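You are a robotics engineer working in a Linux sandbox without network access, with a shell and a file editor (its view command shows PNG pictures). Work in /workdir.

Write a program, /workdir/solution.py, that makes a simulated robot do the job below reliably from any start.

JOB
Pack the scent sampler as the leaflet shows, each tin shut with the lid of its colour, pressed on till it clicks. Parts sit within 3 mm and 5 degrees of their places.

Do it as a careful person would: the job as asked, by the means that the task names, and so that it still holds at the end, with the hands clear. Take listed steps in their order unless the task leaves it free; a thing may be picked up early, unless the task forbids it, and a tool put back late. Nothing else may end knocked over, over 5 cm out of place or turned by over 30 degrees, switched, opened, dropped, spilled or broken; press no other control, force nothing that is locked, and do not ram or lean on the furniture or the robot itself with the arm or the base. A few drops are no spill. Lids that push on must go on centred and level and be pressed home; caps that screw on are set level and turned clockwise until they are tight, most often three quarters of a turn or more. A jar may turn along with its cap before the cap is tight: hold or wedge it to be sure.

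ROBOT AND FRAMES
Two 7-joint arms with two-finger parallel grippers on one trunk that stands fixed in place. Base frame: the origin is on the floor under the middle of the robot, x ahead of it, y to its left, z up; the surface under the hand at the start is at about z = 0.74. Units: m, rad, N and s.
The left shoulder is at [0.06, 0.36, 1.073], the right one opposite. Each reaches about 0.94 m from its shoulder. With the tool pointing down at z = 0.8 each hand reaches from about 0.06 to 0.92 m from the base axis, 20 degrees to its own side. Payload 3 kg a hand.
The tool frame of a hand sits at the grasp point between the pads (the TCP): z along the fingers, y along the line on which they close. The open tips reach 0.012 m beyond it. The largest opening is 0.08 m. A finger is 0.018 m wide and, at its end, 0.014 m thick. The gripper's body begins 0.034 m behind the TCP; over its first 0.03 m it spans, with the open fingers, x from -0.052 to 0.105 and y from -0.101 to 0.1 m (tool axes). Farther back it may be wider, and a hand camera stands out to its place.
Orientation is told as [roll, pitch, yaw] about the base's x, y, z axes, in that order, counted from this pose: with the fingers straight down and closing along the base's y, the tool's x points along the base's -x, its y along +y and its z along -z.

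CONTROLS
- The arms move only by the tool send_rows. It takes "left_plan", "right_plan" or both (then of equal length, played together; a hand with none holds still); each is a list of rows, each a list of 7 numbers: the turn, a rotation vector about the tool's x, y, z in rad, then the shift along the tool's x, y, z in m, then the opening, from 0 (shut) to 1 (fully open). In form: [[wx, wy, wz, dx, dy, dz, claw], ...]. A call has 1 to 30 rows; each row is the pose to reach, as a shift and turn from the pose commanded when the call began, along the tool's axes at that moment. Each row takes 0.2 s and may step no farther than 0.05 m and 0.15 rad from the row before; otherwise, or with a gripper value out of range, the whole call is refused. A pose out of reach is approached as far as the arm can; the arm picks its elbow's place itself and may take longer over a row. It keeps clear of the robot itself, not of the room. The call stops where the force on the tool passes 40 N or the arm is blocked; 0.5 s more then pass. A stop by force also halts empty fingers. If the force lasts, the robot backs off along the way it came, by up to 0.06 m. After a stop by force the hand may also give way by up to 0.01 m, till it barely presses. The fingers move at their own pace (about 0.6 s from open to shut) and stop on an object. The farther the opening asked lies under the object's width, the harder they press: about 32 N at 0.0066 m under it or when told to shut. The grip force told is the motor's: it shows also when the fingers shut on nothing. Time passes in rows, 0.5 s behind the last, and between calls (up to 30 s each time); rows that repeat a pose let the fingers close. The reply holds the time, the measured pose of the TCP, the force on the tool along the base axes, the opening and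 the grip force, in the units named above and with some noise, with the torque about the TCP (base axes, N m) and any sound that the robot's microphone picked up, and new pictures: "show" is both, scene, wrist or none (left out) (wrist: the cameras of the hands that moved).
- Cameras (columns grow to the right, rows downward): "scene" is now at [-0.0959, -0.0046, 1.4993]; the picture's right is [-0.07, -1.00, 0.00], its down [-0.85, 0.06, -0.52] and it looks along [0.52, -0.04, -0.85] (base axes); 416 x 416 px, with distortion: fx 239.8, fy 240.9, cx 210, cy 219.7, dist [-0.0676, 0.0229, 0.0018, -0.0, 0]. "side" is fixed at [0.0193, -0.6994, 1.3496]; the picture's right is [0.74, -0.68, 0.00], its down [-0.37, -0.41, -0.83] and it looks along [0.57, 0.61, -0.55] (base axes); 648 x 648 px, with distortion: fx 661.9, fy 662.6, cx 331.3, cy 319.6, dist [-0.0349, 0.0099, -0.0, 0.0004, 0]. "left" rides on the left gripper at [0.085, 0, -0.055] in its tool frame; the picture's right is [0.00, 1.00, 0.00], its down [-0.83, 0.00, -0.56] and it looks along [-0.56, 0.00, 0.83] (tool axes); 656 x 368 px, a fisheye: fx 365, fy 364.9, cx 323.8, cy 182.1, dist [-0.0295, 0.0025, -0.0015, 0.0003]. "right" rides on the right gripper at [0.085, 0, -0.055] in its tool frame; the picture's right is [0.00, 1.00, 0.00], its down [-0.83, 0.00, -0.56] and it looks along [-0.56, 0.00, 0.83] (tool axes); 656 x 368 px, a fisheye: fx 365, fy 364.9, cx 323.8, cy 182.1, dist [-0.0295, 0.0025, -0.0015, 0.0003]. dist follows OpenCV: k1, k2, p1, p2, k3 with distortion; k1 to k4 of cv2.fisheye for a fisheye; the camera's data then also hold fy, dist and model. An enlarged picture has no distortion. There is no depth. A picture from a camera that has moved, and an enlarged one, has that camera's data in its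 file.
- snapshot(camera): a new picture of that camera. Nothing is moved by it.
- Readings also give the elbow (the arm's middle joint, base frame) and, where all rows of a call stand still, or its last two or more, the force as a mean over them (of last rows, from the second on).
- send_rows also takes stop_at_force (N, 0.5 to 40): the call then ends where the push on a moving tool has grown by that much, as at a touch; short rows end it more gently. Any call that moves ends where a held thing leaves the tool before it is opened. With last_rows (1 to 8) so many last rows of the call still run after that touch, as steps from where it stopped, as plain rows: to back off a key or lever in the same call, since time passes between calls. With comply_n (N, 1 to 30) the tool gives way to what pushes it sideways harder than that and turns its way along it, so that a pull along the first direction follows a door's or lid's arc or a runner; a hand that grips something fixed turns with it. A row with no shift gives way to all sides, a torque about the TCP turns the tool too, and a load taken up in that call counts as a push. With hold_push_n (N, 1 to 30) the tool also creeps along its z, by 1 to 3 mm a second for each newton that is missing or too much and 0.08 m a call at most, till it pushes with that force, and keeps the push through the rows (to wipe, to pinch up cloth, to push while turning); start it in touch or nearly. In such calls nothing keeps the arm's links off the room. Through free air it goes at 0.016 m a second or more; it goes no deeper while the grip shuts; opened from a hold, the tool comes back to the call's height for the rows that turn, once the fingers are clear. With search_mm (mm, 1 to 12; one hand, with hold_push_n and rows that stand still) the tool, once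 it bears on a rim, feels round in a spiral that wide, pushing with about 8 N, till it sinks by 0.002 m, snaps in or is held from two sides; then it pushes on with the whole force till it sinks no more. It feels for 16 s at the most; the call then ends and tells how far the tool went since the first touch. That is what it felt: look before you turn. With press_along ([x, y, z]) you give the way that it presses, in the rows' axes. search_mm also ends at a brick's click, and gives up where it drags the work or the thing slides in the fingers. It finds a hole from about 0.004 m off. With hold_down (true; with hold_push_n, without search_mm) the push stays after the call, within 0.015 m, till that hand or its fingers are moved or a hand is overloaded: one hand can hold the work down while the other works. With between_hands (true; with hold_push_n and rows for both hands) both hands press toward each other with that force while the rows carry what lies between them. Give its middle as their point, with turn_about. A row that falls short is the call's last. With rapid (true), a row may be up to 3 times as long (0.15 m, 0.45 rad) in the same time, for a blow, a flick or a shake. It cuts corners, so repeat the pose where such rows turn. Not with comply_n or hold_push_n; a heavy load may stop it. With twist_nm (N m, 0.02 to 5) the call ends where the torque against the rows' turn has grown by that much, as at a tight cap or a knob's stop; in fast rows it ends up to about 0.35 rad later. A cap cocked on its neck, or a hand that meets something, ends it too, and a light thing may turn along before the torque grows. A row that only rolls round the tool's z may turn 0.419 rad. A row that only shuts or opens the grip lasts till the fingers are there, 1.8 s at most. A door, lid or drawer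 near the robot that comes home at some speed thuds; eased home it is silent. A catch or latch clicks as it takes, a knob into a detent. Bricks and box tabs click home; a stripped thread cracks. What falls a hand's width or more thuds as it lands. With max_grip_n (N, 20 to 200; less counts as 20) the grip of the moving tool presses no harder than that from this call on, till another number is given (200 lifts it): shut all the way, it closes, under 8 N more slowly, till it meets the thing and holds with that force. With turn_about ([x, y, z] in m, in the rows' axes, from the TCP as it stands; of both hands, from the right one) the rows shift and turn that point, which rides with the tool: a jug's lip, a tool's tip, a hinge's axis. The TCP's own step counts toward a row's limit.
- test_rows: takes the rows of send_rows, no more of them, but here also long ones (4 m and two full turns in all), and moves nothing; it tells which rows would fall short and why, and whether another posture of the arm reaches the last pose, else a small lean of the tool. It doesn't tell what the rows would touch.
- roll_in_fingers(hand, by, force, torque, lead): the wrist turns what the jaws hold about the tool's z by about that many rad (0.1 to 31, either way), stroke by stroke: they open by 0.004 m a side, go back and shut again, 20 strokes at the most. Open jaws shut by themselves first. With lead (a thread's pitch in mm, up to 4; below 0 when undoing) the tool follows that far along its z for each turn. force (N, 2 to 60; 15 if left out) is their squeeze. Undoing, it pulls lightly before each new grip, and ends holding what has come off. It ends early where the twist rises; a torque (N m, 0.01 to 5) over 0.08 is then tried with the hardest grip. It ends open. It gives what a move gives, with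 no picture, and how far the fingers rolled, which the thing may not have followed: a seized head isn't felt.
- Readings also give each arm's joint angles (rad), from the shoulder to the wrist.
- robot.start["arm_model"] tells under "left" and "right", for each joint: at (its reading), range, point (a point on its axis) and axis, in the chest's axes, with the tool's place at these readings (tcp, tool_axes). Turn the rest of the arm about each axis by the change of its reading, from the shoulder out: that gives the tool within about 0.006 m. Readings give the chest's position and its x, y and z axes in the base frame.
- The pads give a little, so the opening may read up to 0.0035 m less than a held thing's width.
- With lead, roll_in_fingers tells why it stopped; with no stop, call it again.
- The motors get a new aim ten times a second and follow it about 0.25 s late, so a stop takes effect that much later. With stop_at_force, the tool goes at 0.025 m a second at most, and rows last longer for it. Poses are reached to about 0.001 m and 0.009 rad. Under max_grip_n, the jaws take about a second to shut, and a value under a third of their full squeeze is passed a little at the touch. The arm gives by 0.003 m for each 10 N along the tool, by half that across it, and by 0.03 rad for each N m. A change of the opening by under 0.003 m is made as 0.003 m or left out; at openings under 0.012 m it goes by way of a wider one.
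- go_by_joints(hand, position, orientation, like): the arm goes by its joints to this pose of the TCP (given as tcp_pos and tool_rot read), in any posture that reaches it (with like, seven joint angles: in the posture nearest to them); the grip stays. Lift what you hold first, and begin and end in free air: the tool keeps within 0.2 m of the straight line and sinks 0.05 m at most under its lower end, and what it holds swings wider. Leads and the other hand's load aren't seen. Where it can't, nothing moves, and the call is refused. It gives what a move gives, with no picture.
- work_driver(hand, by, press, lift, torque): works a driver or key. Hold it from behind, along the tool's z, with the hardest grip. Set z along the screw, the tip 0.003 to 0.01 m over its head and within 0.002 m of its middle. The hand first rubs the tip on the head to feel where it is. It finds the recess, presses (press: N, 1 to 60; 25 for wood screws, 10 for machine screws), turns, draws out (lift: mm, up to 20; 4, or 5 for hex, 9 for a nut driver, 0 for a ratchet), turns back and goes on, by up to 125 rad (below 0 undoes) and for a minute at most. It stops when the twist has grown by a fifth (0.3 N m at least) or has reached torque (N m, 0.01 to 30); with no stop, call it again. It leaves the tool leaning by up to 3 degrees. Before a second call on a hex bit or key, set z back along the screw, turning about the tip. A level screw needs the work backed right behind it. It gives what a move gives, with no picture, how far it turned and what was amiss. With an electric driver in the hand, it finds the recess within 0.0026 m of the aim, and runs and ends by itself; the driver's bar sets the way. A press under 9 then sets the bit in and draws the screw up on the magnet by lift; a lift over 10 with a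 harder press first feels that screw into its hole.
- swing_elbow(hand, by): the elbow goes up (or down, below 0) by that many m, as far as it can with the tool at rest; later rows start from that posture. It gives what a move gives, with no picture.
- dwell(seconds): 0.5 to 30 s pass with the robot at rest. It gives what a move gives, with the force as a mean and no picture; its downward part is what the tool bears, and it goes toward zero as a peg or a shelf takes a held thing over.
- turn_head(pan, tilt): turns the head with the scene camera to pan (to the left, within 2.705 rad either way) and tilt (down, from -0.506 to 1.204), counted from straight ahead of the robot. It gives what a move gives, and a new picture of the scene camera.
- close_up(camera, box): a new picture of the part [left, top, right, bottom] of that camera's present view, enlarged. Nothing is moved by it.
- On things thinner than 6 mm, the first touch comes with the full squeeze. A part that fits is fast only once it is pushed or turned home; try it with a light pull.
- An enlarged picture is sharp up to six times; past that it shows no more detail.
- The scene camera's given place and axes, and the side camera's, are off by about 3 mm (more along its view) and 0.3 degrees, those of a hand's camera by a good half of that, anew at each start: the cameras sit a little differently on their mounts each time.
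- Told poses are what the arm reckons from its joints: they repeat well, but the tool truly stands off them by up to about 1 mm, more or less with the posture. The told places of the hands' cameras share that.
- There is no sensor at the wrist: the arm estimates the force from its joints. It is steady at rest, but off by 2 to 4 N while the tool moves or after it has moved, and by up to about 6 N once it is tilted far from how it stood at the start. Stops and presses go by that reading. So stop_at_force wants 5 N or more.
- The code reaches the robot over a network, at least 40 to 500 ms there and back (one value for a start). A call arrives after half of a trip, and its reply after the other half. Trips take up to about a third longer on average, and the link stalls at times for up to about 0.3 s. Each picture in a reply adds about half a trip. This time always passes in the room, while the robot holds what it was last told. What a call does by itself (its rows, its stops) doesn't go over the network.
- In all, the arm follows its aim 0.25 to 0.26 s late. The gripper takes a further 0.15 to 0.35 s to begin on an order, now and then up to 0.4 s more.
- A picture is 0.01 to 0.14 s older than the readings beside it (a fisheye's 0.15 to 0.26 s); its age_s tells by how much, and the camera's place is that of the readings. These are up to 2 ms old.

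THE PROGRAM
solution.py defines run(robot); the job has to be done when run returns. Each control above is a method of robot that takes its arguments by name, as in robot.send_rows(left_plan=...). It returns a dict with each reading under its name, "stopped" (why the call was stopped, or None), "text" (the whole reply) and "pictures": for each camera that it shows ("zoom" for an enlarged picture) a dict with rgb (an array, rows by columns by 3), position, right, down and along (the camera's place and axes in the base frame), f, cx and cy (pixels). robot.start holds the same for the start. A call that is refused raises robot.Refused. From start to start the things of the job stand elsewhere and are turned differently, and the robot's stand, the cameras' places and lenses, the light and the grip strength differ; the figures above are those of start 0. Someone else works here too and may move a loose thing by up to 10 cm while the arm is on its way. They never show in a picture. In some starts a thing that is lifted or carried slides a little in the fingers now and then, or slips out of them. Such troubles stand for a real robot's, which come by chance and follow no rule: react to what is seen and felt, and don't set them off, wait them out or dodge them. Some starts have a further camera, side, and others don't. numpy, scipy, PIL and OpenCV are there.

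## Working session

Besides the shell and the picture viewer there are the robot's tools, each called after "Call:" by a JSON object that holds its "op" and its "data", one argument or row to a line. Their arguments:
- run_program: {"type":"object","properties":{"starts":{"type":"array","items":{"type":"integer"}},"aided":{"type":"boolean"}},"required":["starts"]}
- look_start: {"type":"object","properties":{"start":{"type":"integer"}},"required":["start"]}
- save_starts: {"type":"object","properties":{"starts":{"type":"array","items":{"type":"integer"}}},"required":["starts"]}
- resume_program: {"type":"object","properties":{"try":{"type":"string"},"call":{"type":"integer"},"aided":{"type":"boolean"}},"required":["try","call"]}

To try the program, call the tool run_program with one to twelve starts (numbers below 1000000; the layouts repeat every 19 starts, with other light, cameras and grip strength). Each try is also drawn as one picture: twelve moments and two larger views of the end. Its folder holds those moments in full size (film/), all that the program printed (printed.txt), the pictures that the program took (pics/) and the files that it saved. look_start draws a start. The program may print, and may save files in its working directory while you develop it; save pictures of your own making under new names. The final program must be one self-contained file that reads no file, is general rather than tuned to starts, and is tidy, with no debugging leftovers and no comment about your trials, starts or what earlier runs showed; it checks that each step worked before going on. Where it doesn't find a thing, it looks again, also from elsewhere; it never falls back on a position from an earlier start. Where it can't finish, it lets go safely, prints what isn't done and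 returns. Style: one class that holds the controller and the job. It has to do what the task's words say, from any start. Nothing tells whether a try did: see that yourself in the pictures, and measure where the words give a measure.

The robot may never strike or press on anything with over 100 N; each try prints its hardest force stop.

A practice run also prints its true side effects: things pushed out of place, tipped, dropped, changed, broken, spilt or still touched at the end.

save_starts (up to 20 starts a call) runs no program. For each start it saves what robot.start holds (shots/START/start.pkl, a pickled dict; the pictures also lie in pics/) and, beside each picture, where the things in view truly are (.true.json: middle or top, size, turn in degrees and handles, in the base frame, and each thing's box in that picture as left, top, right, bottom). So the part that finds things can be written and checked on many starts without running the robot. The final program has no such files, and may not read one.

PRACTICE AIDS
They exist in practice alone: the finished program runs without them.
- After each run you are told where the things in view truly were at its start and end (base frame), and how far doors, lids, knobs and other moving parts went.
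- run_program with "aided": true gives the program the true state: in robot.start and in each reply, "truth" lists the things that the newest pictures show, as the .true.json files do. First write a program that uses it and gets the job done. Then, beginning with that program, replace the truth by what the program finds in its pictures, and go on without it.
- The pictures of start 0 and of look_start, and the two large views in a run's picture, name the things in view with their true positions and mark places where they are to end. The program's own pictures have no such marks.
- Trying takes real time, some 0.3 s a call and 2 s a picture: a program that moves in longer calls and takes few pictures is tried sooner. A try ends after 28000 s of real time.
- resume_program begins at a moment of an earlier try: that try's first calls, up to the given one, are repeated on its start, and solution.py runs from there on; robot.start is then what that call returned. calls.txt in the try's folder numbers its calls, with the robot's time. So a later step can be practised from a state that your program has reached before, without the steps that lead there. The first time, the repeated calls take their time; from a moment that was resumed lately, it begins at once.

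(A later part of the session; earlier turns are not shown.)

```bash
cd /workdir; cat src/p1_head.py
```

```text
"""Packs the scent sampler: dividers, tins, lids, match pot, snuffer bell and cover.

Things are found by fitting their outlines to the hand cameras' pictures. Each one is then
moved with a grasp that is checked for reach and clearance, and is looked at again over its
place and after it is let go. Poses are 4 x 4 matrices in the base frame; a thing's own frame
has its origin in the middle of its underside, z up and its front (plate, label) toward -y.
"""
from types import SimpleNamespace as Record

import cv2
import numpy as np
from scipy.spatial import ConvexHull
from scipy.spatial.transform import Rotation

HANDS = ("left", "right")
UP = np.array([0.0, 0.0, 1.0])
TOOL_DOWN = np.diag([-1.0, 1.0, -1.0, 1.0])
MM = 0.001

# The leaflet's plan in the order of its steps: what each part goes on, and its x, y, z (mm) and
# turn (degrees) there.
CELLS = {"purple": (-58, 29), "orange": (58, 29), "green": (58, -29), "pink": (-58, -29)}
PLAN = {
    "long divider": ("case", 0, 0, 8, 0),
    "first short divider": ("case", -29, 0, 8, 90),
    "second short divider": ("case", 29, 0, 8, 90),
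    **{colour + " tin": ("case", x, y, 8, 0) for colour, (x, y) in CELLS.items()},
    **{colour + " lid": (colour + " tin", 0, 0, 29.2, 0) for colour in CELLS},
    "match pot": ("case", 0, -29, 8, 0),
    "snuffer bell": ("case", 0, 29, 8, 0),
    "cover": ("case", 0, 0, 8, 0),
}

TABLE_TOP = 0.74
BOARD_TOP = TABLE_TOP + 12 * MM
WIDEST_GAP = 0.08
USUAL_POSTURE = np.array([0.3, 0.3, 0.0, 2.0, 0.0, 0.8, -0.8])
LEAST_ELBOW_BEND = 0.75
LEAST_SPARE = 8 * MM
PRESS_SLANT = 0.3
LABEL_HALF_ANGLE = 48
WORKING_AREA = ((0.62, -0.08), (0.32, 0.6))

# Rounds of views over the table: the camera's x, distance to the side, z, and the x it faces.
SURVEY_VIEWS = (((0.48, 0.17, 1.17, 0.56), (0.52, 0.27, 1.16, 0.76)),
                ((0.42, 0.3, 1.08, 0.52), (0.6, 0.15, 1.12, 0.72)),
                ((0.4, 0.14, 1.05, 0.62), (0.64, 0.36, 1.14, 0.7)))
LEANS = (0, -12, 12, -24, 24)
STEEP_LEANS = (-45, -60, -75, -90, -105, -120, -135, 45, 60, 75, 90, 105, 120, 135)

# Paints as (hue, hue tolerance, least saturation, most saturation, least value), hue in degrees.
PAINTS = {
    "purple": (275, 25, 0.30, 1.0, 0.05),
    "orange": (26, 11, 0.62, 1.0, 0.36),
    "green": (122, 28, 0.35, 1.0, 0.05),
    "pink": (348, 15, 0.33, 0.8, 0.25),
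    "cream": (40, 180, 0.0, 0.46, 0.52),
    "white": (40, 180, 0.0, 0.42, 0.36),
    "plain": (40, 180, 0.0, 0.36, 0.02),
    "red": (6, 13, 0.48, 1.0, 0.10),
    "brass": (43, 14, 0.50, 1.0, 0.12),
    "walnut": (18, 8, 0.40, 0.85, 0.05),
    "birch": (37, 9, 0.28, 0.70, 0.25),
}


class Trouble(Exception):
    """A step did not go as planned."""


class Packer:
    """The controller and the job."""

    def __init__(self, robot):
        self.robot, self.readings = robot, robot.start
        self.random = np.random.default_rng(0)
        self.shapes, self.hand = self.make_shapes(), self.hand_shape()
        self.poses, self.packed, self.lost, self.labelled = {}, set(), set(), set()
        self.working = self.held = self.grasp = self.width = self.board_outline = None
        self.shoulders = {hand: np.add(robot.start["arm_model"][hand]["point"][0],
                                       robot.start["chest position"]) for hand in HANDS}
        self.parks = {hand: self.frame((0.42, side * 0.48, 1.05)) @ TOOL_DOWN
                      for hand, side in zip(HANDS, (1, -1))}
        self.camera_shifts = {hand: np.zeros(3) for hand in HANDS}
        self.aims = {hand: self.tool(hand) for hand in HANDS}
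        self.claws = {hand: 1.0 for hand in HANDS}
        self.lenses = {hand: self.develop(robot.start["pictures"][hand]) for hand in HANDS}
        camera = self.frame(self.lenses["left"].position)
        camera[:3, :3] = Rotation.from_matrix(self.lenses["left"].axes).as_matrix()
        self.mount = np.linalg.inv(self.tool("left")) @ camera

    # ------------------------------------------------------------------ geometry

    @staticmethod
    def frame(position=(0, 0, 0), turn=(0, 0, 0)):
        """Pose(s) from positions and rotation vectors."""
        position, turn = np.asarray(position, float), np.asarray(turn, float)
        count = np.broadcast_shapes(position.shape[:-1], turn.shape[:-1])
        pose = np.zeros(count + (4, 4))
        pose[..., :3, :3] = Rotation.from_rotvec(turn.reshape(-1, 3)).as_matrix().reshape(
            turn.shape[:-1] + (3, 3))
        pose[..., :3, 3] = position
        pose[..., 3, 3] = 1.0
        return pose

    @staticmethod
    def apply(pose, points):
        return points @ np.swapaxes(pose[..., :3, :3], -1, -2) + pose[..., None, :3, 3]

    @staticmethod
    def shifted(pose, by):
        pose = pose.copy()
        pose[..., :3, 3] += by
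        return pose

    @staticmethod
    def unit(vector):
        vector = np.asarray(vector, float)
        return vector / (np.linalg.norm(vector, axis=-1, keepdims=True) + 1e-12)

    @staticmethod
    def wrap(angle, period=2 * np.pi):
        return (angle + period / 2) % period - period / 2

    @staticmethod
    def yaw(pose):
        return np.arctan2(pose[..., 1, 0], pose[..., 0, 0])

    @staticmethod
    def tilt(pose):
        return np.arccos(np.clip(pose[..., 2, 2], -1, 1))

    @staticmethod
    def turn_between(first, second):
        """Rotation vector, in base axes, that takes the first pose to the second."""
        return Rotation.from_matrix(second[:3, :3] @ first[:3, :3].T).as_rotvec()

    def nudged(self, pose, shift, turn, pivot):
        """Pose(s) turned about the own point `pivot` and shifted, both in base axes."""
        centre = self.apply(pose, pivot[None])[..., 0, :]
        return self.frame(centre + shift, turn) @ self.shifted(pose, -centre)

    # ------------------------------------------------------------------ shapes

    @staticmethod
    def convex(corners):
        """A convex solid: its face planes, corners and bounding sphere. Corners in mm."""
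        corners = np.asarray(corners, float) * MM
        planes = np.unique(ConvexHull(corners).equations.round(6), axis=0)
        centre = (corners.min(0) + corners.max(0)) / 2
        return Record(planes=planes, corners=corners, centre=centre,
                      radius=np.linalg.norm(corners - centre, axis=1).max())

    def block(self, xs, ys, zs):
        return self.convex([(x, y, z) for x in xs for y in ys for z in zs])

    def drum(self, *rings, sides=24):
        """The convex solid round the z axis through rings of (radius, height)."""
        angles = np.arange(sides) * 2 * np.pi / sides
        return self.convex([(r * np.cos(a), r * np.sin(a), z) for r, z in rings for a in angles])

    def line(self, start, end, face, other, always=False, spacing=7.0):
        """Edge samples, each a row of point, tangent, both faces' normals and `always`.

        An edge shows where it is an outline; with `always`, wherever either face shows.
        """
        start, end = np.asarray(start, float), np.asarray(end, float)
        count = max(1, round(np.linalg.norm(end - start) / spacing))
        along = self.unit(end - start)
        return [np.r_[(start + (end - start) * (k + 0.5) / count) * MM, along, face, other, always]
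                for k in range(count)]

    def loop(self, outline, z, face, always=False, spacing=7.0, inward=False):
        """Samples of a level polygon, counter-clockwise, between a level face and its walls."""
        rows = []
        for start, end in zip(outline, list(outline[1:]) + [outline[0]]):
            wall = self.unit([end[1] - start[1], start[0] - end[0], 0]) * (-1 if inward else 1)
            rows += self.line((*start, z), (*end, z), face, wall, always, spacing)
        return rows

    def prism(self, outline, low, high, always=False, spacing=7.0):
        """Samples of all the edges of an upright prism."""
        rows = self.loop(outline, high, UP, always, spacing)
        rows += self.loop(outline, low, -UP, always, spacing)
        walls = [self.unit([b[1] - a[1], a[0] - b[0], 0])
                 for a, b in zip(outline, list(outline[1:]) + [outline[0]])]
        for k, corner in enumerate(outline):
            rows += self.line((*corner, low), (*corner, high), walls[k - 1], walls[k], False,
                              spacing)
        return rows

    def ring(self, radius, z, face, other, always=False, count=36):
        """Samples of a circle round the z axis; normals are given as (outward, upward)."""
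        rows = []
        for angle in np.arange(count) * 2 * np.pi / count:
            out = np.array([np.cos(angle), np.sin(angle), 0])
            rows.append(np.r_[(out * radius + UP * z) * MM, np.cross(UP, out),
                              self.unit(out * face[0] + UP * face[1]),
                              self.unit(out * other[0] + UP * other[1]), always])
        return rows

    def flank(self, low, high, levels, count=30):
        """Samples of the side of a cone between two rings of (radius, height)."""
        rows, half = [], np.pi / count
        for angle in np.arange(count) * 2 * half:
            out = np.array([[np.cos(a), np.sin(a), 0] for a in (angle, angle - half, angle + half)])
            faces = self.unit(out[1:] * (high[1] - low[1]) + UP * (low[0] - high[0]))
            start, end = out[0] * low[0] + UP * low[1], out[0] * high[0] + UP * high[1]
            rows += self.line(start, end, *faces, spacing=np.linalg.norm(end - start) / levels)
        return rows

    def band(self, radius, z, normal, paint, count=8):
        """Paint samples round the z axis, each as (point, normal, paint)."""
        outs = [np.array([np.cos(a), np.sin(a), 0])
                for a in (np.arange(count) + 0.5) * 2 * np.pi / count]
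        return [(out * radius + UP * z, out * normal[0] + UP * normal[1], paint) for out in outs]

    def shape(self, edges, paints, solids, **more):
        edges = np.array(edges, np.float32)
        corners = np.vstack([solid.corners for solid in solids])
        centre = (corners.min(0) + corners.max(0)) / 2
        fields = dict(
            points=edges[:, :3], tangents=edges[:, 3:6], faces=edges[:, 6:9],
            others=edges[:, 9:12], always=edges[:, 12] > 0,
            spots=np.array([paint[0] for paint in paints], np.float32) * np.float32(MM),
            spot_faces=self.unit([paint[1] for paint in paints]).astype(np.float32),
            paints=np.array([list(PAINTS).index(paint[2]) for paint in paints]),
            solids=solids, opaque=solids, corners=corners, centre=centre,
            radius=np.linalg.norm(corners - centre, axis=1).max(), height=corners[:, 2].max(),
            period=0.0, grid=5 * MM, lying=np.pi / 2, floor=BOARD_TOP, sure=0.5,
            hover=26 * MM, proud=2.5 * MM,
            spins=np.arange(24) * np.pi / 12, skin=self.skin(solids, 8 * MM))
        return Record(**{**fields, **more})

    @staticmethod
    def oblong(x, y):
        return [(-x, -y), (x, -y), (x, y), (-x, y)]

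    def case_shape(self):
        edges = self.loop(self.oblong(85.2, 56.2), 30, UP, True, inward=True)
        slots = [(89.4, 0, 1, 0), (-89.4, 0, -1, 0)]
        slots += [(x, 60.4 * side, 0, side) for x in (-29, 29) for side in (-1, 1)]
        edges = [row for row in edges
                 if all(np.hypot(row[0] / MM - x, row[1] / MM - y) > 6 for x, y, _, _ in slots)]
        for x, y, out_x, out_y in slots:
            out, side = np.array([out_x, out_y, 0.0]), np.array([-out_y, out_x, 0.0])
            back = np.array([x, y, 30.0])
            edges += self.line(back - 2 * side, back + 2 * side, UP, -out, True, 2)
        edges += self.loop(self.oblong(93.2, 64.1), 28, UP)
        edges += [row for row in self.prism(self.oblong(100, 71), 0.6, 8)
                  if row[1] > -70 * MM or abs(row[0]) > 40 * MM]
        edges += self.prism([(-38, -87), (38, -87), (38, -71), (-38, -71)], 0.4, 8.2, spacing=6)
        paints = [((x, y, 30), UP, "walnut") for x in (-70, -10, 10, 70) for y in (-60, 60)]
        paints += [((x, y, 30), UP, "walnut") for x in (-89, 89) for y in (-30, 30)]
        paints += [((x, -81, 8), UP, "brass") for x in (-34, -20, -6, 6, 20, 34)]
        solids = [self.block((-100, 100), (-71, 71), (0, 8)),
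                  self.block((-38, 38), (-87, -71), (0, 8))]
        for side in (-1, 1):
            solids.append(self.convex([(x, side * y, z) for x in (-91, 91)
                                       for y, z in ((56, 8), (64, 8), (64, 28), (62, 30), (56, 30))]))
            solids.append(self.convex([(side * x, y, z) for y in (-62, 62)
                                       for x, z in ((85, 8), (93, 8), (93, 28), (91, 30), (85, 30))]))
        return self.shape(edges, paints, solids, period=2 * np.pi, grid=8 * MM)

    def divider_shape(self, half, notches):
        """A slat with notches at the given x; they open upward if there are two."""
        def comb(y, deep):
            return [(x + dx, z) for x in notches
                    for dx, z in ((-2.4, y), (-2.4, deep), (2.4, deep), (2.4, y))]
        if len(notches) == 2:
            outline = [(-half, 0), (half, 0), (half, 22)] + comb(22, 11)[::-1] + [(-half, 22)]
        else:
            outline = [(-half, 0)] + comb(0, 11) + [(half, 0), (half, 22), (-half, 22)]
        edges = np.array([row for row in self.prism(outline, -2, 2, True, 5) if abs(row[3]) > 0.5]
                         + [row for row in self.prism(outline, -2, 2, True, 1.8) if abs(row[3]) < 0.5])
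        for start in (0, 3, 6, 9):
            edges[:, start:start + 3] = edges[:, [start, start + 2, start + 1]] * [1, -1, 1]
        xs = np.linspace(8 - half, half - 8, 6)
        paints = [((x, 2 * side, z), (0, side, 0), "birch") for x in xs for side in (-1, 1)
                  for z in (10, 18)]
        paints += [((x, 0, z), (0, 0, z - 1), "birch") for x in xs for z in (0, 22)]
        ahead = 15 if len(notches) == 2 else -16
        holds = self.holds((-ahead, 0, 16), 4, LEANS) + self.holds((ahead, 0, 16), 4, LEANS, penalty=1)
        return self.shape(edges, paints, [self.block((-half, half), (-2, 2), (0, 22))],
                          holds=holds, spins=np.array([0, np.pi]),
                          period=np.pi, half=half * MM, floor=BOARD_TOP + 6 * MM)

    def tin_shape(self, colour):
        edges = self.ring(23.9, 35.9, (0, 1), (1, 0)) + self.ring(23.2, 35.9, (0, 1), (-1, 0))
        edges += self.ring(23.9, 0.2, (0, -1), (1, 0)) + self.flank((24, 2), (24, 34), 4)
        paints = self.band(24, 30, (1, 0), colour, 12) + self.band(24, 5, (1, 0), colour)
        paints += self.band(7, 36, (0, 1), "cream", 4) + self.band(14, 0, (0, -1), colour, 6)
        holds = self.holds((0, 0, 31.5), 48, LEANS) + self.holds((0, 0, 19), 48, STEEP_LEANS, 4)
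        return self.shape(edges, paints, [self.drum((24, 0), (24, 35.9))], holds=holds,
                          opaque=[self.drum((24, 0), (24, 30)), self.drum((22.8, 0), (22.8, 35.9))])

    def lid_shape(self, colour):
        edges = self.ring(26.3, 9.9, (0, 1), (1, 0)) + self.ring(26.4, 0, (0, -1), (1, 0))
        edges += self.ring(17, 10.4, (0, 1), (0, 1), True, 28)
        edges += self.flank((26.5, 1), (26.5, 9), 1)
        paints = self.band(21.5, 10.4, (0, 1), colour, 10) + self.band(9, 10.4, (0, 1), "cream", 6)
        paints += self.band(26.5, 5, (1, 0), colour, 6) + self.band(12, 0, (0, -1), colour)
        return self.shape(edges, paints, [self.drum((26.5, 0), (26.5, 10.4))],
                          holds=self.holds((0, 0, 7), 53, LEANS, rise=8), hover=22 * MM, proud=4 * MM)

    def pot_shape(self):
        edges = self.ring(22.5, 31, (0, 1), (1, 0)) + self.ring(22.4, 0.2, (0, -1), (1, 0))
        edges += self.ring(19.4, 31, (0, 1), (-1, 0)) + self.flank((22.5, 2), (22.5, 29), 4)
        paints = self.band(22.5, 22, (1, 0), "white", 10) + self.band(21, 31, (0, 1), "white", 6)
        paints += self.band(8, 40, (0, 1), "red", 8) + self.band(12, 0, (0, -1), "white", 6)
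        solids = [self.drum((22.5, 0), (22.5, 31)), self.drum((17.5, 31), (17.5, 40))]
        holds = self.holds((0, 0, 28.5), 45, LEANS, rise=4)
        holds += self.holds((0, 0, 17), 45, STEEP_LEANS, 4)
        return self.shape(edges, paints, solids, holds=holds)

    def bell_shape(self):
        edges = self.ring(22.4, 0.2, (0, -1), (1, 0.42)) + self.flank((22.5, 0), (15.8, 16), 2)
        edges += self.ring(15.6, 16.2, (1, 0.42), (0.62, 0.8)) + self.flank((6.8, 29), (6.8, 38), 2)
        edges += self.ring(6.4, 39.4, (0, 1), (1, 0), count=18)
        paints = self.band(19, 8, (1, 0.42), "brass") + self.band(11, 20, (0.6, 0.8), "brass", 6)
        paints += self.band(12, 0, (0, -1), "brass", 6) + [((0, 0, 40), UP, "brass")]
        solids = [self.drum((22.5, 0), (15.7, 16.2), (5, 25)),
                  self.drum((6.8, 25), (6.8, 38.5), (5.5, 40), sides=12)]
        holds = self.holds((0, 0, 33), 13, LEANS + STEEP_LEANS, 7)
        return self.shape(edges, paints, solids, holds=holds, lying=1.96)

    def cover_shape(self):
        knob = [(12.7 * np.cos(a), 12.7 * np.sin(a)) for a in np.arange(8) * np.pi / 4]
        edges = self.prism(self.oblong(97, 68), 0, 49, spacing=8)
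        edges += self.loop(self.oblong(97, 68), 49, UP, True, 9)
        edges += self.prism(knob, 50, 71, spacing=3.5)
        paints = self.band(7, 71, (0, 1), "walnut") + self.band(12, 62, (1, 0), "walnut")
        paints += self.band(42, 49, (0, 1), "plain", 12)
        solids = [self.block((-97, 97), (-68, 68), (0, 49)), self.drum((13, 49), (13, 71), sides=8)]
        return self.shape(edges, paints, solids, opaque=solids[1:], period=np.pi, sure=0.36,
                          holds=self.holds((0, 0, 57.5), 24, LEANS, rise=8),
                          spins=np.arange(1, 16, 2) * np.pi / 8)

    def stand_shape(self):
        solids = [self.block((-45, 45), (-55, 55), (0, 6))]
        solids += [self.block((-40, 40), (y - 7, y + 7), (6, 13)) for y in (-40, 0, 40)]
        return self.shape(self.prism(self.oblong(45, 55), 0, 6), [((0, 20, 6), UP, "walnut")], solids)

    def leaflet_shape(self):
        """A sheet that leans back on its foot; the frame lies under its lower edge."""
        lean = self.frame(turn=(1.107, 0, 0))
        edges = np.array(self.loop([(-210, 0), (210, 0), (210, 297), (-210, 297)], 0, UP, True, 14))
        edges[:, :12] = (edges[:, :12].reshape(-1, 3) @ lean[:3, :3].T).reshape(-1, 12)
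        sheet = [(x, y, 0) for x in (-204, -20, 204) for y in (15, 60, 120, 180)]
        paints = [(lean[:3, :3] @ spot, lean[:3, 2], "cream") for spot in sheet]
        solid = self.convex([(x, y, z) for x in (-210, 210)
                             for y, z in ((0, 0), (190, 0), (133, 265.6))])
        return self.shape(edges, paints, [solid], period=2 * np.pi, sheet=lean,
                          grid=12 * MM, floor=TABLE_TOP)

    def make_shapes(self):
        shapes = {
            "leaflet": self.leaflet_shape(),
            "case": self.case_shape(), "cover": self.cover_shape(), "stand": self.stand_shape(),
            "long divider": self.divider_shape(88, (-29, 29)),
            "first short divider": self.divider_shape(59, (0,)),
            "second short divider": self.divider_shape(59, (0,)),
            "match pot": self.pot_shape(), "snuffer bell": self.bell_shape()}
        for colour in CELLS:
            shapes[colour + " tin"] = self.tin_shape(colour)
            shapes[colour + " lid"] = self.lid_shape(colour)
        return shapes

    def holds(self, bite, width, leans, depth=7.5, rise=0.0, penalty=0.0):
        """Ways to pinch a thing across its y at the point `bite`, `depth` mm beyond the TCP.

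        With `rise`, leaning fingers bite higher, so that their corners reach no lower.
        """
        return [Record(width=width * MM, penalty=penalty,
                       grasp=self.frame((bite + UP * rise * abs(np.sin(lean))) * MM, (0, lean, 0))
                       @ TOOL_DOWN @ self.frame((0, 0, -depth * MM))) for lean in np.radians(leans)]

    def hand_shape(self):
        """A finger at no opening and the rest of the hand, as solids and as surface points."""
        finger = [self.block((-9, 9), (0, 14), (-10, 12)),
                  self.convex([(x, y, z) for x in (-11, 11)
                               for y, z in ((4, -8), (16, -2), (28, -36), (4, -36))])]
        body = [self.block((-52, 52), (-101, 101), (-110, -34)),
                self.block((52, 107), (-28, 28), (-110, -34)),
                self.drum((62, -300), (62, -110), sides=12)]
        return Record(finger=finger, body=body, finger_skin=self.skin(finger, 3 * MM),
                      body_skin=self.skin(body, 16 * MM))

    @staticmethod
    def skin(solids, spacing):
        """Points about `spacing` apart on the surfaces of solids."""
        clouds = []
        for solid in solids:
            kept = [solid.corners]
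            for a, b, c in solid.corners[ConvexHull(solid.corners).simplices]:
                count = int(max(np.linalg.norm([b - a, c - a, c - b], axis=1)) / spacing * 2) + 2
                u, v = np.meshgrid(*[np.linspace(0, 1, count)] * 2)
                kept.append((a + u[..., None] * (b - a) + v[..., None] * (c - a))[u + v <= 1.0001])
            points = np.vstack(kept)
            first = np.unique(np.rint(points / spacing), axis=0, return_index=True)[1]
            clouds += [solid.corners, points[first]]
        return np.vstack(clouds)

    def hand_screens(self, pose, gap):
        """The fingers at an opening, as (pose, solids)."""
        return [(pose @ self.frame(turn=UP * angle) @ self.frame((0, gap / 2, 0)), self.hand.finger)
                for angle in (0, np.pi)]

    def hand_points(self, gap):
        """Points on both fingers at an opening, in the tool frame."""
        points = self.hand.finger_skin + [0, gap / 2, 0]
        return np.vstack([points, points * [1, -1, 1]])
```

```bash
cd /workdir; cat src/p2_see.py src/p3_move.py
```

```text
    # ------------------------------------------------------------------ pictures

    @staticmethod
    def project(picture, points):
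        """Pixel coordinates of points in the base frame."""
        local = (points - picture.position.astype(points.dtype)) @ picture.axes.astype(points.dtype)
        x, y, z = local[..., 0], local[..., 1], local[..., 2]
        if picture.dist is None:
            scale = 1 / np.maximum(z, 1e-4)
        else:
            radius = np.hypot(x, y) + 1e-9
            angle = np.arctan2(radius, z)
            square, k = np.minimum(angle * angle, 2.0), picture.dist
            scale = angle / radius * (
                1 + square * (k[0] + square * (k[1] + square * (k[2] + square * k[3]))))
        return np.stack([picture.cx + picture.f * x * scale, picture.cy + picture.fy * y * scale], -1)

    def develop(self, raw, screens=()):
        """A reply's picture made ready for use. `screens` are (pose, solids) that hide things."""
        rgb = raw["rgb"].astype(np.float32)
        fisheye = raw.get("model") == "fisheye"
        picture = Record(
            position=np.array(raw["position"], float), f=float(raw["f"]),
            axes=self.unit([raw["right"], raw["down"], raw["along"]]).T,
            fy=float(raw.get("fy", raw["f"])), cx=float(raw["cx"]), cy=float(raw["cy"]),
            dist=[float(k) for k in raw["dist"]] if fisheye else None, rgb=rgb,
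            size=np.array(rgb.shape[1::-1]), screens=list(screens), fields={},
            tone=np.log(cv2.GaussianBlur(rgb, (0, 0), 0.8 if fisheye else 1.0) + 20))
        slope = np.hypot(cv2.Sobel(picture.tone, -1, 1, 0), cv2.Sobel(picture.tone, -1, 0, 1)) / 8
        picture.grain = max(0.008, 2.0 * float(np.median(np.linalg.norm(slope, axis=2))))
        hsv = cv2.cvtColor(cv2.GaussianBlur(rgb, (0, 0), 1.0) / 255, cv2.COLOR_RGB2HSV)
        hue, saturation, value = hsv[..., 0], hsv[..., 1], hsv[..., 2]
        picture.paints = np.stack([
            np.clip(1 + (spread - np.abs(self.wrap(hue - middle, 360))) / 4, 0, 1)
            * np.clip(1 + np.minimum(saturation - least, most - saturation) / 0.08, 0, 1)
            * np.clip(value / dimmest * 4 - 3, 0, 1)
            for middle, spread, least, most, dimmest in PAINTS.values()])
        return picture

    @staticmethod
    def edge_field(picture, slack):
        """For 8 directions, how well each pixel lies on such an edge, give or take `slack` px."""
        if 0 not in picture.fields:
            across = cv2.Sobel(picture.tone, -1, 1, 0) / 8
            down = cv2.Sobel(picture.tone, -1, 0, 1) / 8
            total, layers = (across ** 2 + down ** 2).sum(2), []
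            for angle in np.arange(8) * np.pi / 8:
                power = ((down * np.float32(np.cos(angle)) - across * np.float32(np.sin(angle)))
                         ** 2).sum(2)
                crest = cv2.dilate(power, np.ones((5, 5), np.uint8))
                layers.append(power / (power + (1.5 * picture.grain) ** 2)
                              * (power / (total + 1e-9)) ** 3 * np.sqrt(power / (crest + 1e-9)))
            picture.fields[0] = np.stack(layers).astype(np.float32)
        if slack not in picture.fields:
            layers = []
            for layer in picture.fields[0]:
                for step in range(slack):
                    kernel = cv2.getStructuringElement((cv2.MORPH_CROSS, cv2.MORPH_RECT)[step % 2],
                                                       (3, 3))
                    layer = np.maximum(layer, cv2.dilate(layer, kernel) - 0.8 / (slack + 1))
                layers.append(layer)
            picture.fields[slack] = np.stack(layers)
        return picture.fields[slack]

    def hidden(self, eye, points, screens):
        """Which points cannot be seen from `eye` for the (pose, solids) in the way."""
        result = np.zeros(len(points), bool)
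        for pose, solids in screens:
            inverse = np.linalg.inv(pose)
            origin = self.apply(inverse, eye[None])[0]
            rays = self.apply(inverse, points) - origin
            lengths = (rays ** 2).sum(1)
            for solid in solids:
                nearest = np.clip(rays @ (solid.centre - origin) / lengths, 0, 1)
                gaps = np.linalg.norm(origin + rays * nearest[:, None] - solid.centre, axis=1)
                near = np.flatnonzero((gaps < solid.radius) & ~result)
                if len(near):
                    outside = solid.planes[:, :3] @ origin + solid.planes[:, 3] + 0.4 * MM
                    rate = rays[near] @ solid.planes[:, :3].T
                    crossing = -outside / np.where(np.abs(rate) < 1e-9, 1e-9, rate)
                    enter = np.where(rate <= -1e-9, crossing, 0).max(1)
                    leave = np.where(rate > -1e-9, crossing, 1).min(1)
                    result[near] = np.maximum(enter, 0) < np.minimum(leave, 1)
        return result

    def showing(self, shape, poses, picture):
        """Which edge samples and paint samples face the camera, for each of the poses."""
        eyes = np.einsum("nji,nj->ni", poses[:, :3, :3], picture.position - poses[:, :3, 3])
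        eyes = eyes.astype(np.float32)
        first = eyes @ shape.faces.T > (shape.faces * shape.points).sum(1)
        second = eyes @ shape.others.T > (shape.others * shape.points).sum(1)
        spots = eyes @ shape.spot_faces.T - (shape.spot_faces * shape.spots).sum(1)
        return ((first != second) | (shape.always & first),
                spots > 0.25 * np.linalg.norm(eyes, axis=1, keepdims=True))

    def pixels(self, picture, points):
        """Nearest columns and rows of points, and whether they lie in the picture."""
        spots = np.rint(self.project(picture, points)).astype(np.int32)
        inside = ((spots >= 2) & (spots < picture.size - 2)).all(-1)
        spots[~inside] = 0
        return spots[..., 0], spots[..., 1], inside

    def paint_match(self, shape, poses, picture):
        """How well the thing's paints show at each of the poses, from 0 to 1."""
        columns, rows, inside = self.pixels(picture, self.apply(poses.astype(np.float32),
                                                                shape.spots))
        shown = self.showing(shape, poses, picture)[1] & inside
        values = picture.paints[shape.paints, rows, columns] * shown
        shares = [(values[:, group].sum(1) + 0.3) / (shown[:, group].sum(1) + 0.6)
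                  for group in (shape.paints == paint for paint in set(shape.paints))]
        return np.sqrt(np.min(shares, 0) * values.sum(1) / (shown.sum(1) + 0.5))

    def edge_match(self, shape, poses, picture, slack, thinning=1):
        """For each of the poses, the shares of the thing's edges that show and that are in view."""
        shown = self.showing(shape, poses, picture)[0][:, ::thinning]
        which, sample = np.nonzero(shown)
        single = poses.astype(np.float32)
        points = self.apply(single, shape.points[::thinning])[which, sample]
        tangents = (shape.tangents[::thinning] @ np.swapaxes(single[:, :3, :3], 1, 2))[which, sample]
        way = self.project(picture, points + tangents * np.float32(MM)) - self.project(picture, points)
        direction = np.rint(np.arctan2(way[:, 1], way[:, 0]) * 8 / np.pi).astype(int) % 8
        columns, rows, inside = self.pixels(picture, points)
        values = self.edge_field(picture, slack)[direction, rows, columns] * inside
        return np.array([np.bincount(which, part, len(poses)) for part in (values, inside)]) / (
            shown.sum(1) + 2)

    def search(self, shape, poses, pictures, freedom, keep=4):
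        """Climbs from the likeliest of many poses to a few that fit the pictures best.

        `freedom` is how far (three shifts, three turns) the poses lie from their neighbours.
        """
        def rate(batch, scale):
            total, views = 0, 0.5
            for picture in pictures:
                reach = np.linalg.norm(batch[:, :3, 3].mean(0) - picture.position)
                slack = min((1, 2, 4, 7), key=lambda s: abs(s - scale * 4 * MM * picture.f / reach))
                edges, in_view = self.edge_match(shape, batch, picture, slack,
                                                 max(1, len(shape.points) // 150) | 1)
                total += edges * (0.3 + self.paint_match(shape, batch, picture))
                views += in_view
            return total / views

        def best(batch, scale, count, apart):
            scores = np.concatenate([rate(batch[k:k + 1500], scale)
                                     for k in range(0, len(batch), 1500)])
            marks = self.apply(batch, shape.centre + shape.radius * np.array(
                [[0, 0, 0], [0, 0, 1], [1, 0, 0]][:3 if shape.period > 4 else 2]))
            if shape.period:
                along = batch[:, :3, 0]
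                marks = np.concatenate([marks, shape.radius * along[:, :, None] * along[:, None] / 2], 1)
            chosen = []
            while len(chosen) < count and scores.max() > 0:
                chosen.append(int(np.argmax(scores)))
                scores[np.abs(marks - marks[chosen[-1]]).max((1, 2)) < apart] = 0
            return batch[chosen]

        if len(poses) > 3000:
            paint = np.array([np.concatenate([self.paint_match(shape, poses[k:k + 5000], picture)
                                              for k in range(0, len(poses), 5000)])
                              for picture in pictures])
            paint = paint.max(0) + paint.mean(0)
            poses = poses[np.argsort(-paint)[:max(3000, min(len(poses) // 8, 12000))]]
        if not len(poses):
            return poses
        for scale, count, apart in ((1.0, 8 * keep, 0.006), (0.7, 4 * keep, 0.008),
                                    (0.5, 2 * keep, 0.01), (0.3, keep, 0.012)):
            poses = best(poses, scale, count, apart)
            if not len(poses):
                return poses
            steps = self.random.normal(size=(len(poses), 16 * np.count_nonzero(freedom), 6))
            steps *= np.asarray(freedom) * scale * 0.7
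            steps[:, 0] = 0
            poses = self.nudged(poses[:, None], steps[..., :3], steps[..., 3:], shape.centre)
            poses = poses.reshape(-1, 4, 4)
        return best(poses, 0.25, keep, 0.012)

    def visible_edges(self, shape, pose, picture, screens):
        """Indices of the edge samples that the picture should show."""
        chosen = np.flatnonzero(self.showing(shape, pose[None], picture)[0][0])
        points = self.apply(pose, shape.points[chosen].astype(float))
        inside = self.pixels(picture, points)[2]
        chosen, points = chosen[inside], points[inside]
        screens = [(pose, shape.opaque)] + picture.screens + list(screens)
        return chosen[~self.hidden(picture.position, points, screens)]

    def edge_offsets(self, shape, pose, picture, chosen, window):
        """Looks across each chosen edge sample for the edge, within about `window` metres.

        Returns the rates of the samples' crosswise motion with the pose, their offsets
        (both in metres at the sample) and how clearly each edge was seen.
        """
        points = self.apply(pose, shape.points[chosen].astype(float))
        spots = self.project(picture, points)
        rates = np.stack([self.project(picture, points + 1e-4 * axis) - spots
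                          for axis in np.eye(3)], -1) / 1e-4
        along = np.einsum("nij,nj->ni", rates, shape.tangents[chosen] @ pose[:3, :3].T)
        scale = picture.f / np.linalg.norm(points - picture.position, axis=1)
        end_on = np.linalg.norm(along, axis=1) < 0.25 * scale
        along = self.unit(along)
        across = along[:, ::-1] * [-1, 1]
        spread = np.maximum(window * scale, 0.9)[:, None]
        steps = np.arange(-np.ceil(2.5 * spread.max()) - 1, np.ceil(2.5 * spread.max()) + 1.1, 0.5)
        lanes = np.linspace(-1, 1, 5) * np.clip(1.2 * MM * scale, 1.5, 8)[:, None]
        grid = (spots[:, None, None] + across[:, None, None] * steps[:, None]
                + (along[:, None] * lanes[..., None])[:, :, None]).astype(np.float32)
        grid = grid.reshape(-1, len(steps), 2)
        profile = cv2.remap(picture.tone, grid[..., 0], grid[..., 1], cv2.INTER_LINEAR,
                            borderMode=cv2.BORDER_REPLICATE).reshape(len(points), 5, -1, 3).mean(1)
        slope = np.linalg.norm(profile[:, 3:] - profile[:, :-3], axis=2) / 1.5
        steps = steps[:-3] + 0.75
        crest = np.zeros_like(slope, bool)
        crest[:, 1:-1] = (slope[:, 1:-1] >= slope[:, :-2]) & (slope[:, 1:-1] > slope[:, 2:])
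        strength = slope ** 2 / (slope ** 2 + picture.grain ** 2)
        merit = crest * strength * slope ** 0.5 * np.exp(-0.5 * (steps / spread) ** 2)
        rows, peak = np.arange(len(points)), np.clip(merit.argmax(1), 1, len(steps) - 2)
        before, top, after = slope[rows, peak - 1], slope[rows, peak], slope[rows, peak + 1]
        offset = steps[peak] + np.clip(0.25 * (after - before) / (2 * top - before - after + 1e-9),
                                       -0.25, 0.25)
        clarity = strength[rows, peak] * np.exp(-0.5 * (offset / spread[:, 0] / 1.3) ** 2)
        pull = np.einsum("ni,nij->nj", across, rates) / scale[:, None]
        lever = points - self.apply(pose, shape.centre[None])
        return np.hstack([pull, np.cross(lever, pull)]), offset / scale, clarity * ~end_on

    def fit(self, shape, pose, pictures, doubt, screens=(), window=2 * MM, axes=np.eye(3)):
        """Fits a pose to the edges in the pictures.

        `doubt` is how far the given pose may be off, in three shifts and three turns along
        `axes`. The result holds the pose, the share of the edges and of the paints that
        were seen where they belong, and how many edge samples were in view.
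        """
        weights = np.kron(np.eye(2), axes.T) / np.asarray(doubt, float)[:, None]
        prior, moved, clarity = weights.T @ weights, np.zeros(6), np.zeros(0)
        for turn, size in enumerate(np.r_[np.geomspace(window, 0.45 * MM, 6), 0.45 * MM]):
            if turn % 2 == 0:
                views = [(p, self.visible_edges(shape, pose, p, screens)) for p in pictures]
                views = [view for view in views if len(view[1])]
            if not views:
                return Record(pose=pose, edges=0.0, paint=0.0, count=0, score=0.0)
            rates, offsets, clarity = map(np.concatenate, zip(
                *[self.edge_offsets(shape, pose, p, chosen, size) for p, chosen in views]))
            step = np.zeros(6)
            for _ in range(3):
                miss = (offsets - rates @ step) / max(0.7 * size, 0.3 * MM)
                trust = clarity / (1 + miss ** 2) / (0.35 * MM) ** 2 * min(1, 40 / len(miss))
                step = np.linalg.solve((rates.T * trust) @ rates + prior,
                                       (rates.T * trust) @ offsets - prior @ moved)
            moved += step
            pose = self.nudged(pose, step[:3], step[3:], shape.centre)
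        paint = np.average([self.paint_seen(shape, pose, picture, screens) for picture, _ in views],
                           weights=[len(chosen) for _, chosen in views])
        edges = clarity.sum() / (len(clarity) + 3)
        return Record(pose=pose, edges=edges, paint=paint, count=len(clarity),
                      score=edges * min(1.0, 0.15 + 1.4 * paint))

    def paint_seen(self, shape, pose, picture, screens):
        """The share of the thing's unhidden paint samples that show their paint."""
        points = self.apply(pose, shape.spots.astype(float))
        columns, rows, shown = self.pixels(picture, points)
        shown &= self.showing(shape, pose[None], picture)[1][0]
        shown &= ~self.hidden(picture.position, points,
                              [(pose, shape.opaque), *picture.screens, *screens])
        values = picture.paints[shape.paints, rows, columns]
        shares = [(values[group].sum() + 0.4) / (group.sum() + 0.6)
                  for group in (shown & (shape.paints == paint) for paint in set(shape.paints))]
        return float(np.sqrt(min(shares) * (values[shown].sum() + 0.4) / (shown.sum() + 0.6)))

    # ------------------------------------------------------------------ arms

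    def call(self, control, **arguments):
        """Runs a control and keeps its readings."""
        reply = getattr(self.robot, control)(**arguments)
        self.readings = {**self.readings, **reply}
        return reply

    def tool(self, hand):
        """The measured pose of a hand's TCP."""
        turn = Rotation.from_euler("xyz", self.readings[hand + "_tool_rot"]).as_rotvec()
        return self.frame(self.readings[hand + "_tcp_pos"], turn) @ TOOL_DOWN

    def gap(self, hand):
        return self.readings[hand + "_finger_gap"]

    def joints(self, hand):
        return np.array(self.readings[hand + "_joint angles"], float)

    def kinematics(self, hand, joints):
        """Tool poses and Jacobians for rows of joint angles."""
        model, chest = self.robot.start["arm_model"][hand], self.robot.start["chest position"]
        chain, lines = self.frame(np.tile(chest, (len(joints), 1))), []
        for k, (point, axis) in enumerate(zip(np.array(model["point"]), self.unit(model["axis"]))):
            lines.append((self.apply(chain, point[None])[:, 0], chain[:, :3, :3] @ axis))
            turn = (joints[:, k] - model["at"][k])[:, None] * axis
            chain = chain @ self.frame(point, turn) @ self.frame(-point)
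        turn = Rotation.from_matrix(np.transpose(model["tool_axes"])).as_rotvec()
        tool = chain @ self.frame(model["tcp"], turn)
        return tool, np.stack([np.hstack([np.cross(axis, tool[:, :3, 3] - point), axis])
                               for point, axis in lines], -1)

    def solve(self, hand, poses):
        """Joint angles for tool poses, and whether each is reached with room to spare."""
        low, high = (np.array(self.robot.start["arm_model"][hand]["range"]) + [0.15, -0.15]).T
        low[3] = LEAST_ELBOW_BEND
        joints = np.tile(USUAL_POSTURE, (len(poses), 1))
        ease = np.array([1.0, 1.0, 0.3, 1.0, 0.6, 1.0, 3.0])
        for _ in range(30):
            tool, rates = self.kinematics(hand, joints)
            miss = np.hstack([poses[:, :3, 3] - tool[:, :3, 3], 0.3 * Rotation.from_matrix(
                poses[:, :3, :3] @ np.swapaxes(tool[:, :3, :3], 1, 2)).as_rotvec()])
            rates[:, 3:] *= 0.3
            eased = np.swapaxes(rates * ease, 1, 2)
            step = (eased @ np.linalg.solve(rates @ eased + 2e-4 * np.eye(6), miss[..., None]))[..., 0]
            joints = joints + step / np.maximum(1, 2 * np.abs(step).max(1, keepdims=True))
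            joints[:, :6] = np.clip(joints[:, :6], low[:6], high[:6])
        middle = (low[6] + high[6]) / 2
        joints[:, 6] = middle + self.wrap(joints[:, 6] - middle)
        return joints, ((np.abs(miss).max(1) < MM) & (joints[:, 6] > low[6])
                        & (joints[:, 6] < high[6]))

    def between(self, first, second, share):
        """The pose(s) that lie this share of the way from the first to the second."""
        share = np.asarray(share, float)[..., None]
        return self.nudged(first, share * (second[:3, 3] - first[:3, 3]),
                           share * self.turn_between(first, second), np.zeros(3))

    def move(self, hand, *poses, gap=None, pace=0.03, rests=0, **options):
        """Moves a hand through the poses, `pace` metres a row. Returns why it stopped, if it did."""
        if gap is not None:
            self.claws[hand] = float(np.clip(gap / WIDEST_GAP, 0, 1))
        rows, last = [], self.aims[hand]
        for pose in poses:
            length = max(np.linalg.norm(pose[:3, 3] - last[:3, 3]) / pace,
                         np.linalg.norm(self.turn_between(last, pose)) / 0.12)
            steps = np.ones(int(np.ceil(length)) + 1)
            steps[[0, -1]] = 0.5
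            rows += list(self.between(last, pose, np.cumsum(steps) / steps.sum()))
            last = pose
        rows += [last] * (rests if rows else max(1, rests))
        for first in range(0, len(rows), 16):
            chunk = np.array(rows[first:first + 16])
            steps = np.linalg.inv(self.aims[hand]) @ chunk
            plan = np.column_stack([Rotation.from_matrix(steps[:, :3, :3]).as_rotvec(),
                                    steps[:, :3, 3], np.full(len(chunk), self.claws[hand])])
            stopped = self.call("send_rows", **{hand + "_plan": plan.tolist()}, **options)["stopped"]
            self.note_aim(hand, chunk[-1], bool(stopped) or "hold_push_n" in options)
            if stopped:
                return stopped
        return None

    def note_aim(self, hand, aim, cut_short):
        """Keeps the pose last commanded, which is steadier than the measured one, in step."""
        tool = self.tool(hand)
        shift, turn = aim[:3, 3] - tool[:3, 3], self.turn_between(tool, aim)
        if np.linalg.norm(shift) > 3 * MM or cut_short:
            shift = np.where(np.abs(shift) < MM, shift, 0)
        if np.linalg.norm(turn) > 0.03:
            turn = np.zeros(3)
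        self.aims[hand] = self.nudged(tool, shift, turn, np.zeros(3))

    def winding(self, hand, pose):
        """Poses on a straight line to `pose` that roll the wrist the way round that it can go."""
        start, now = self.aims[hand], self.joints(hand)
        joints = self.solve(hand, pose[None])[0][0]
        if abs(joints[6] - now[6]) < 1.2:
            return [pose]
        poses = []
        for share in (1 / 3, 2 / 3):
            midway = self.between(start, pose, share)
            along = self.unit(start[:3, 2] * (1 - share) + pose[:3, 2] * share)
            hint = self.kinematics(hand, (now + (joints - now) * share)[None])[0][0, :3, 0]
            across = self.unit(np.cross(along, hint))
            midway[:3, :3] = np.column_stack([np.cross(across, along), across, along])
            poses.append(midway)
        return poses + [pose]

    # ------------------------------------------------------------------ cameras

    def viewing(self, eye, target, heading=0.0):
        """The tool pose that puts its camera at `eye`, facing `target`, fingers toward `heading`."""
        along = self.unit(np.subtract(target, eye))
        right = self.unit(np.cross([np.cos(heading), np.sin(heading), 0], along))
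        camera = self.frame(eye)
        camera[:3, :3] = np.column_stack([right, np.cross(along, right), along])
        return camera @ np.linalg.inv(self.mount)

    def taken_by(self, hand, raw):
        picture = self.develop(raw, self.screens_of_hands())
        picture.position += self.tool(hand)[:3, :3] @ self.camera_shifts[hand]
        return picture

    def screens_of_hands(self):
        return [screen for hand in HANDS for screen in self.hand_screens(self.tool(hand), self.gap(hand))]

    def glance(self, hand):
        """The whole view of a hand's camera."""
        return self.taken_by(hand, self.call("snapshot", camera=hand)["pictures"][hand])

    def zoom(self, hand, points, least=45):
        """An enlarged view of the points, as far as the hand's camera sees them."""
        lens, camera = self.lenses[hand], self.tool(hand) @ self.mount
        lens.position, lens.axes = camera[:3, 3], camera[:3, :3]
        spots = np.clip(self.project(lens, np.asarray(points, float)), 0, lens.size)
        half = int(np.clip(np.ptp(spots, axis=0).max() / 2 + 12, least, lens.size[1] // 2))
        middle = np.clip((spots.min(0) + spots.max(0)) / 2, half, lens.size - half).astype(int)
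        box = [*(middle - half).tolist(), *(middle + half).tolist()]
        return self.taken_by(hand, self.call("close_up", camera=hand, box=box)["pictures"]["zoom"])
```

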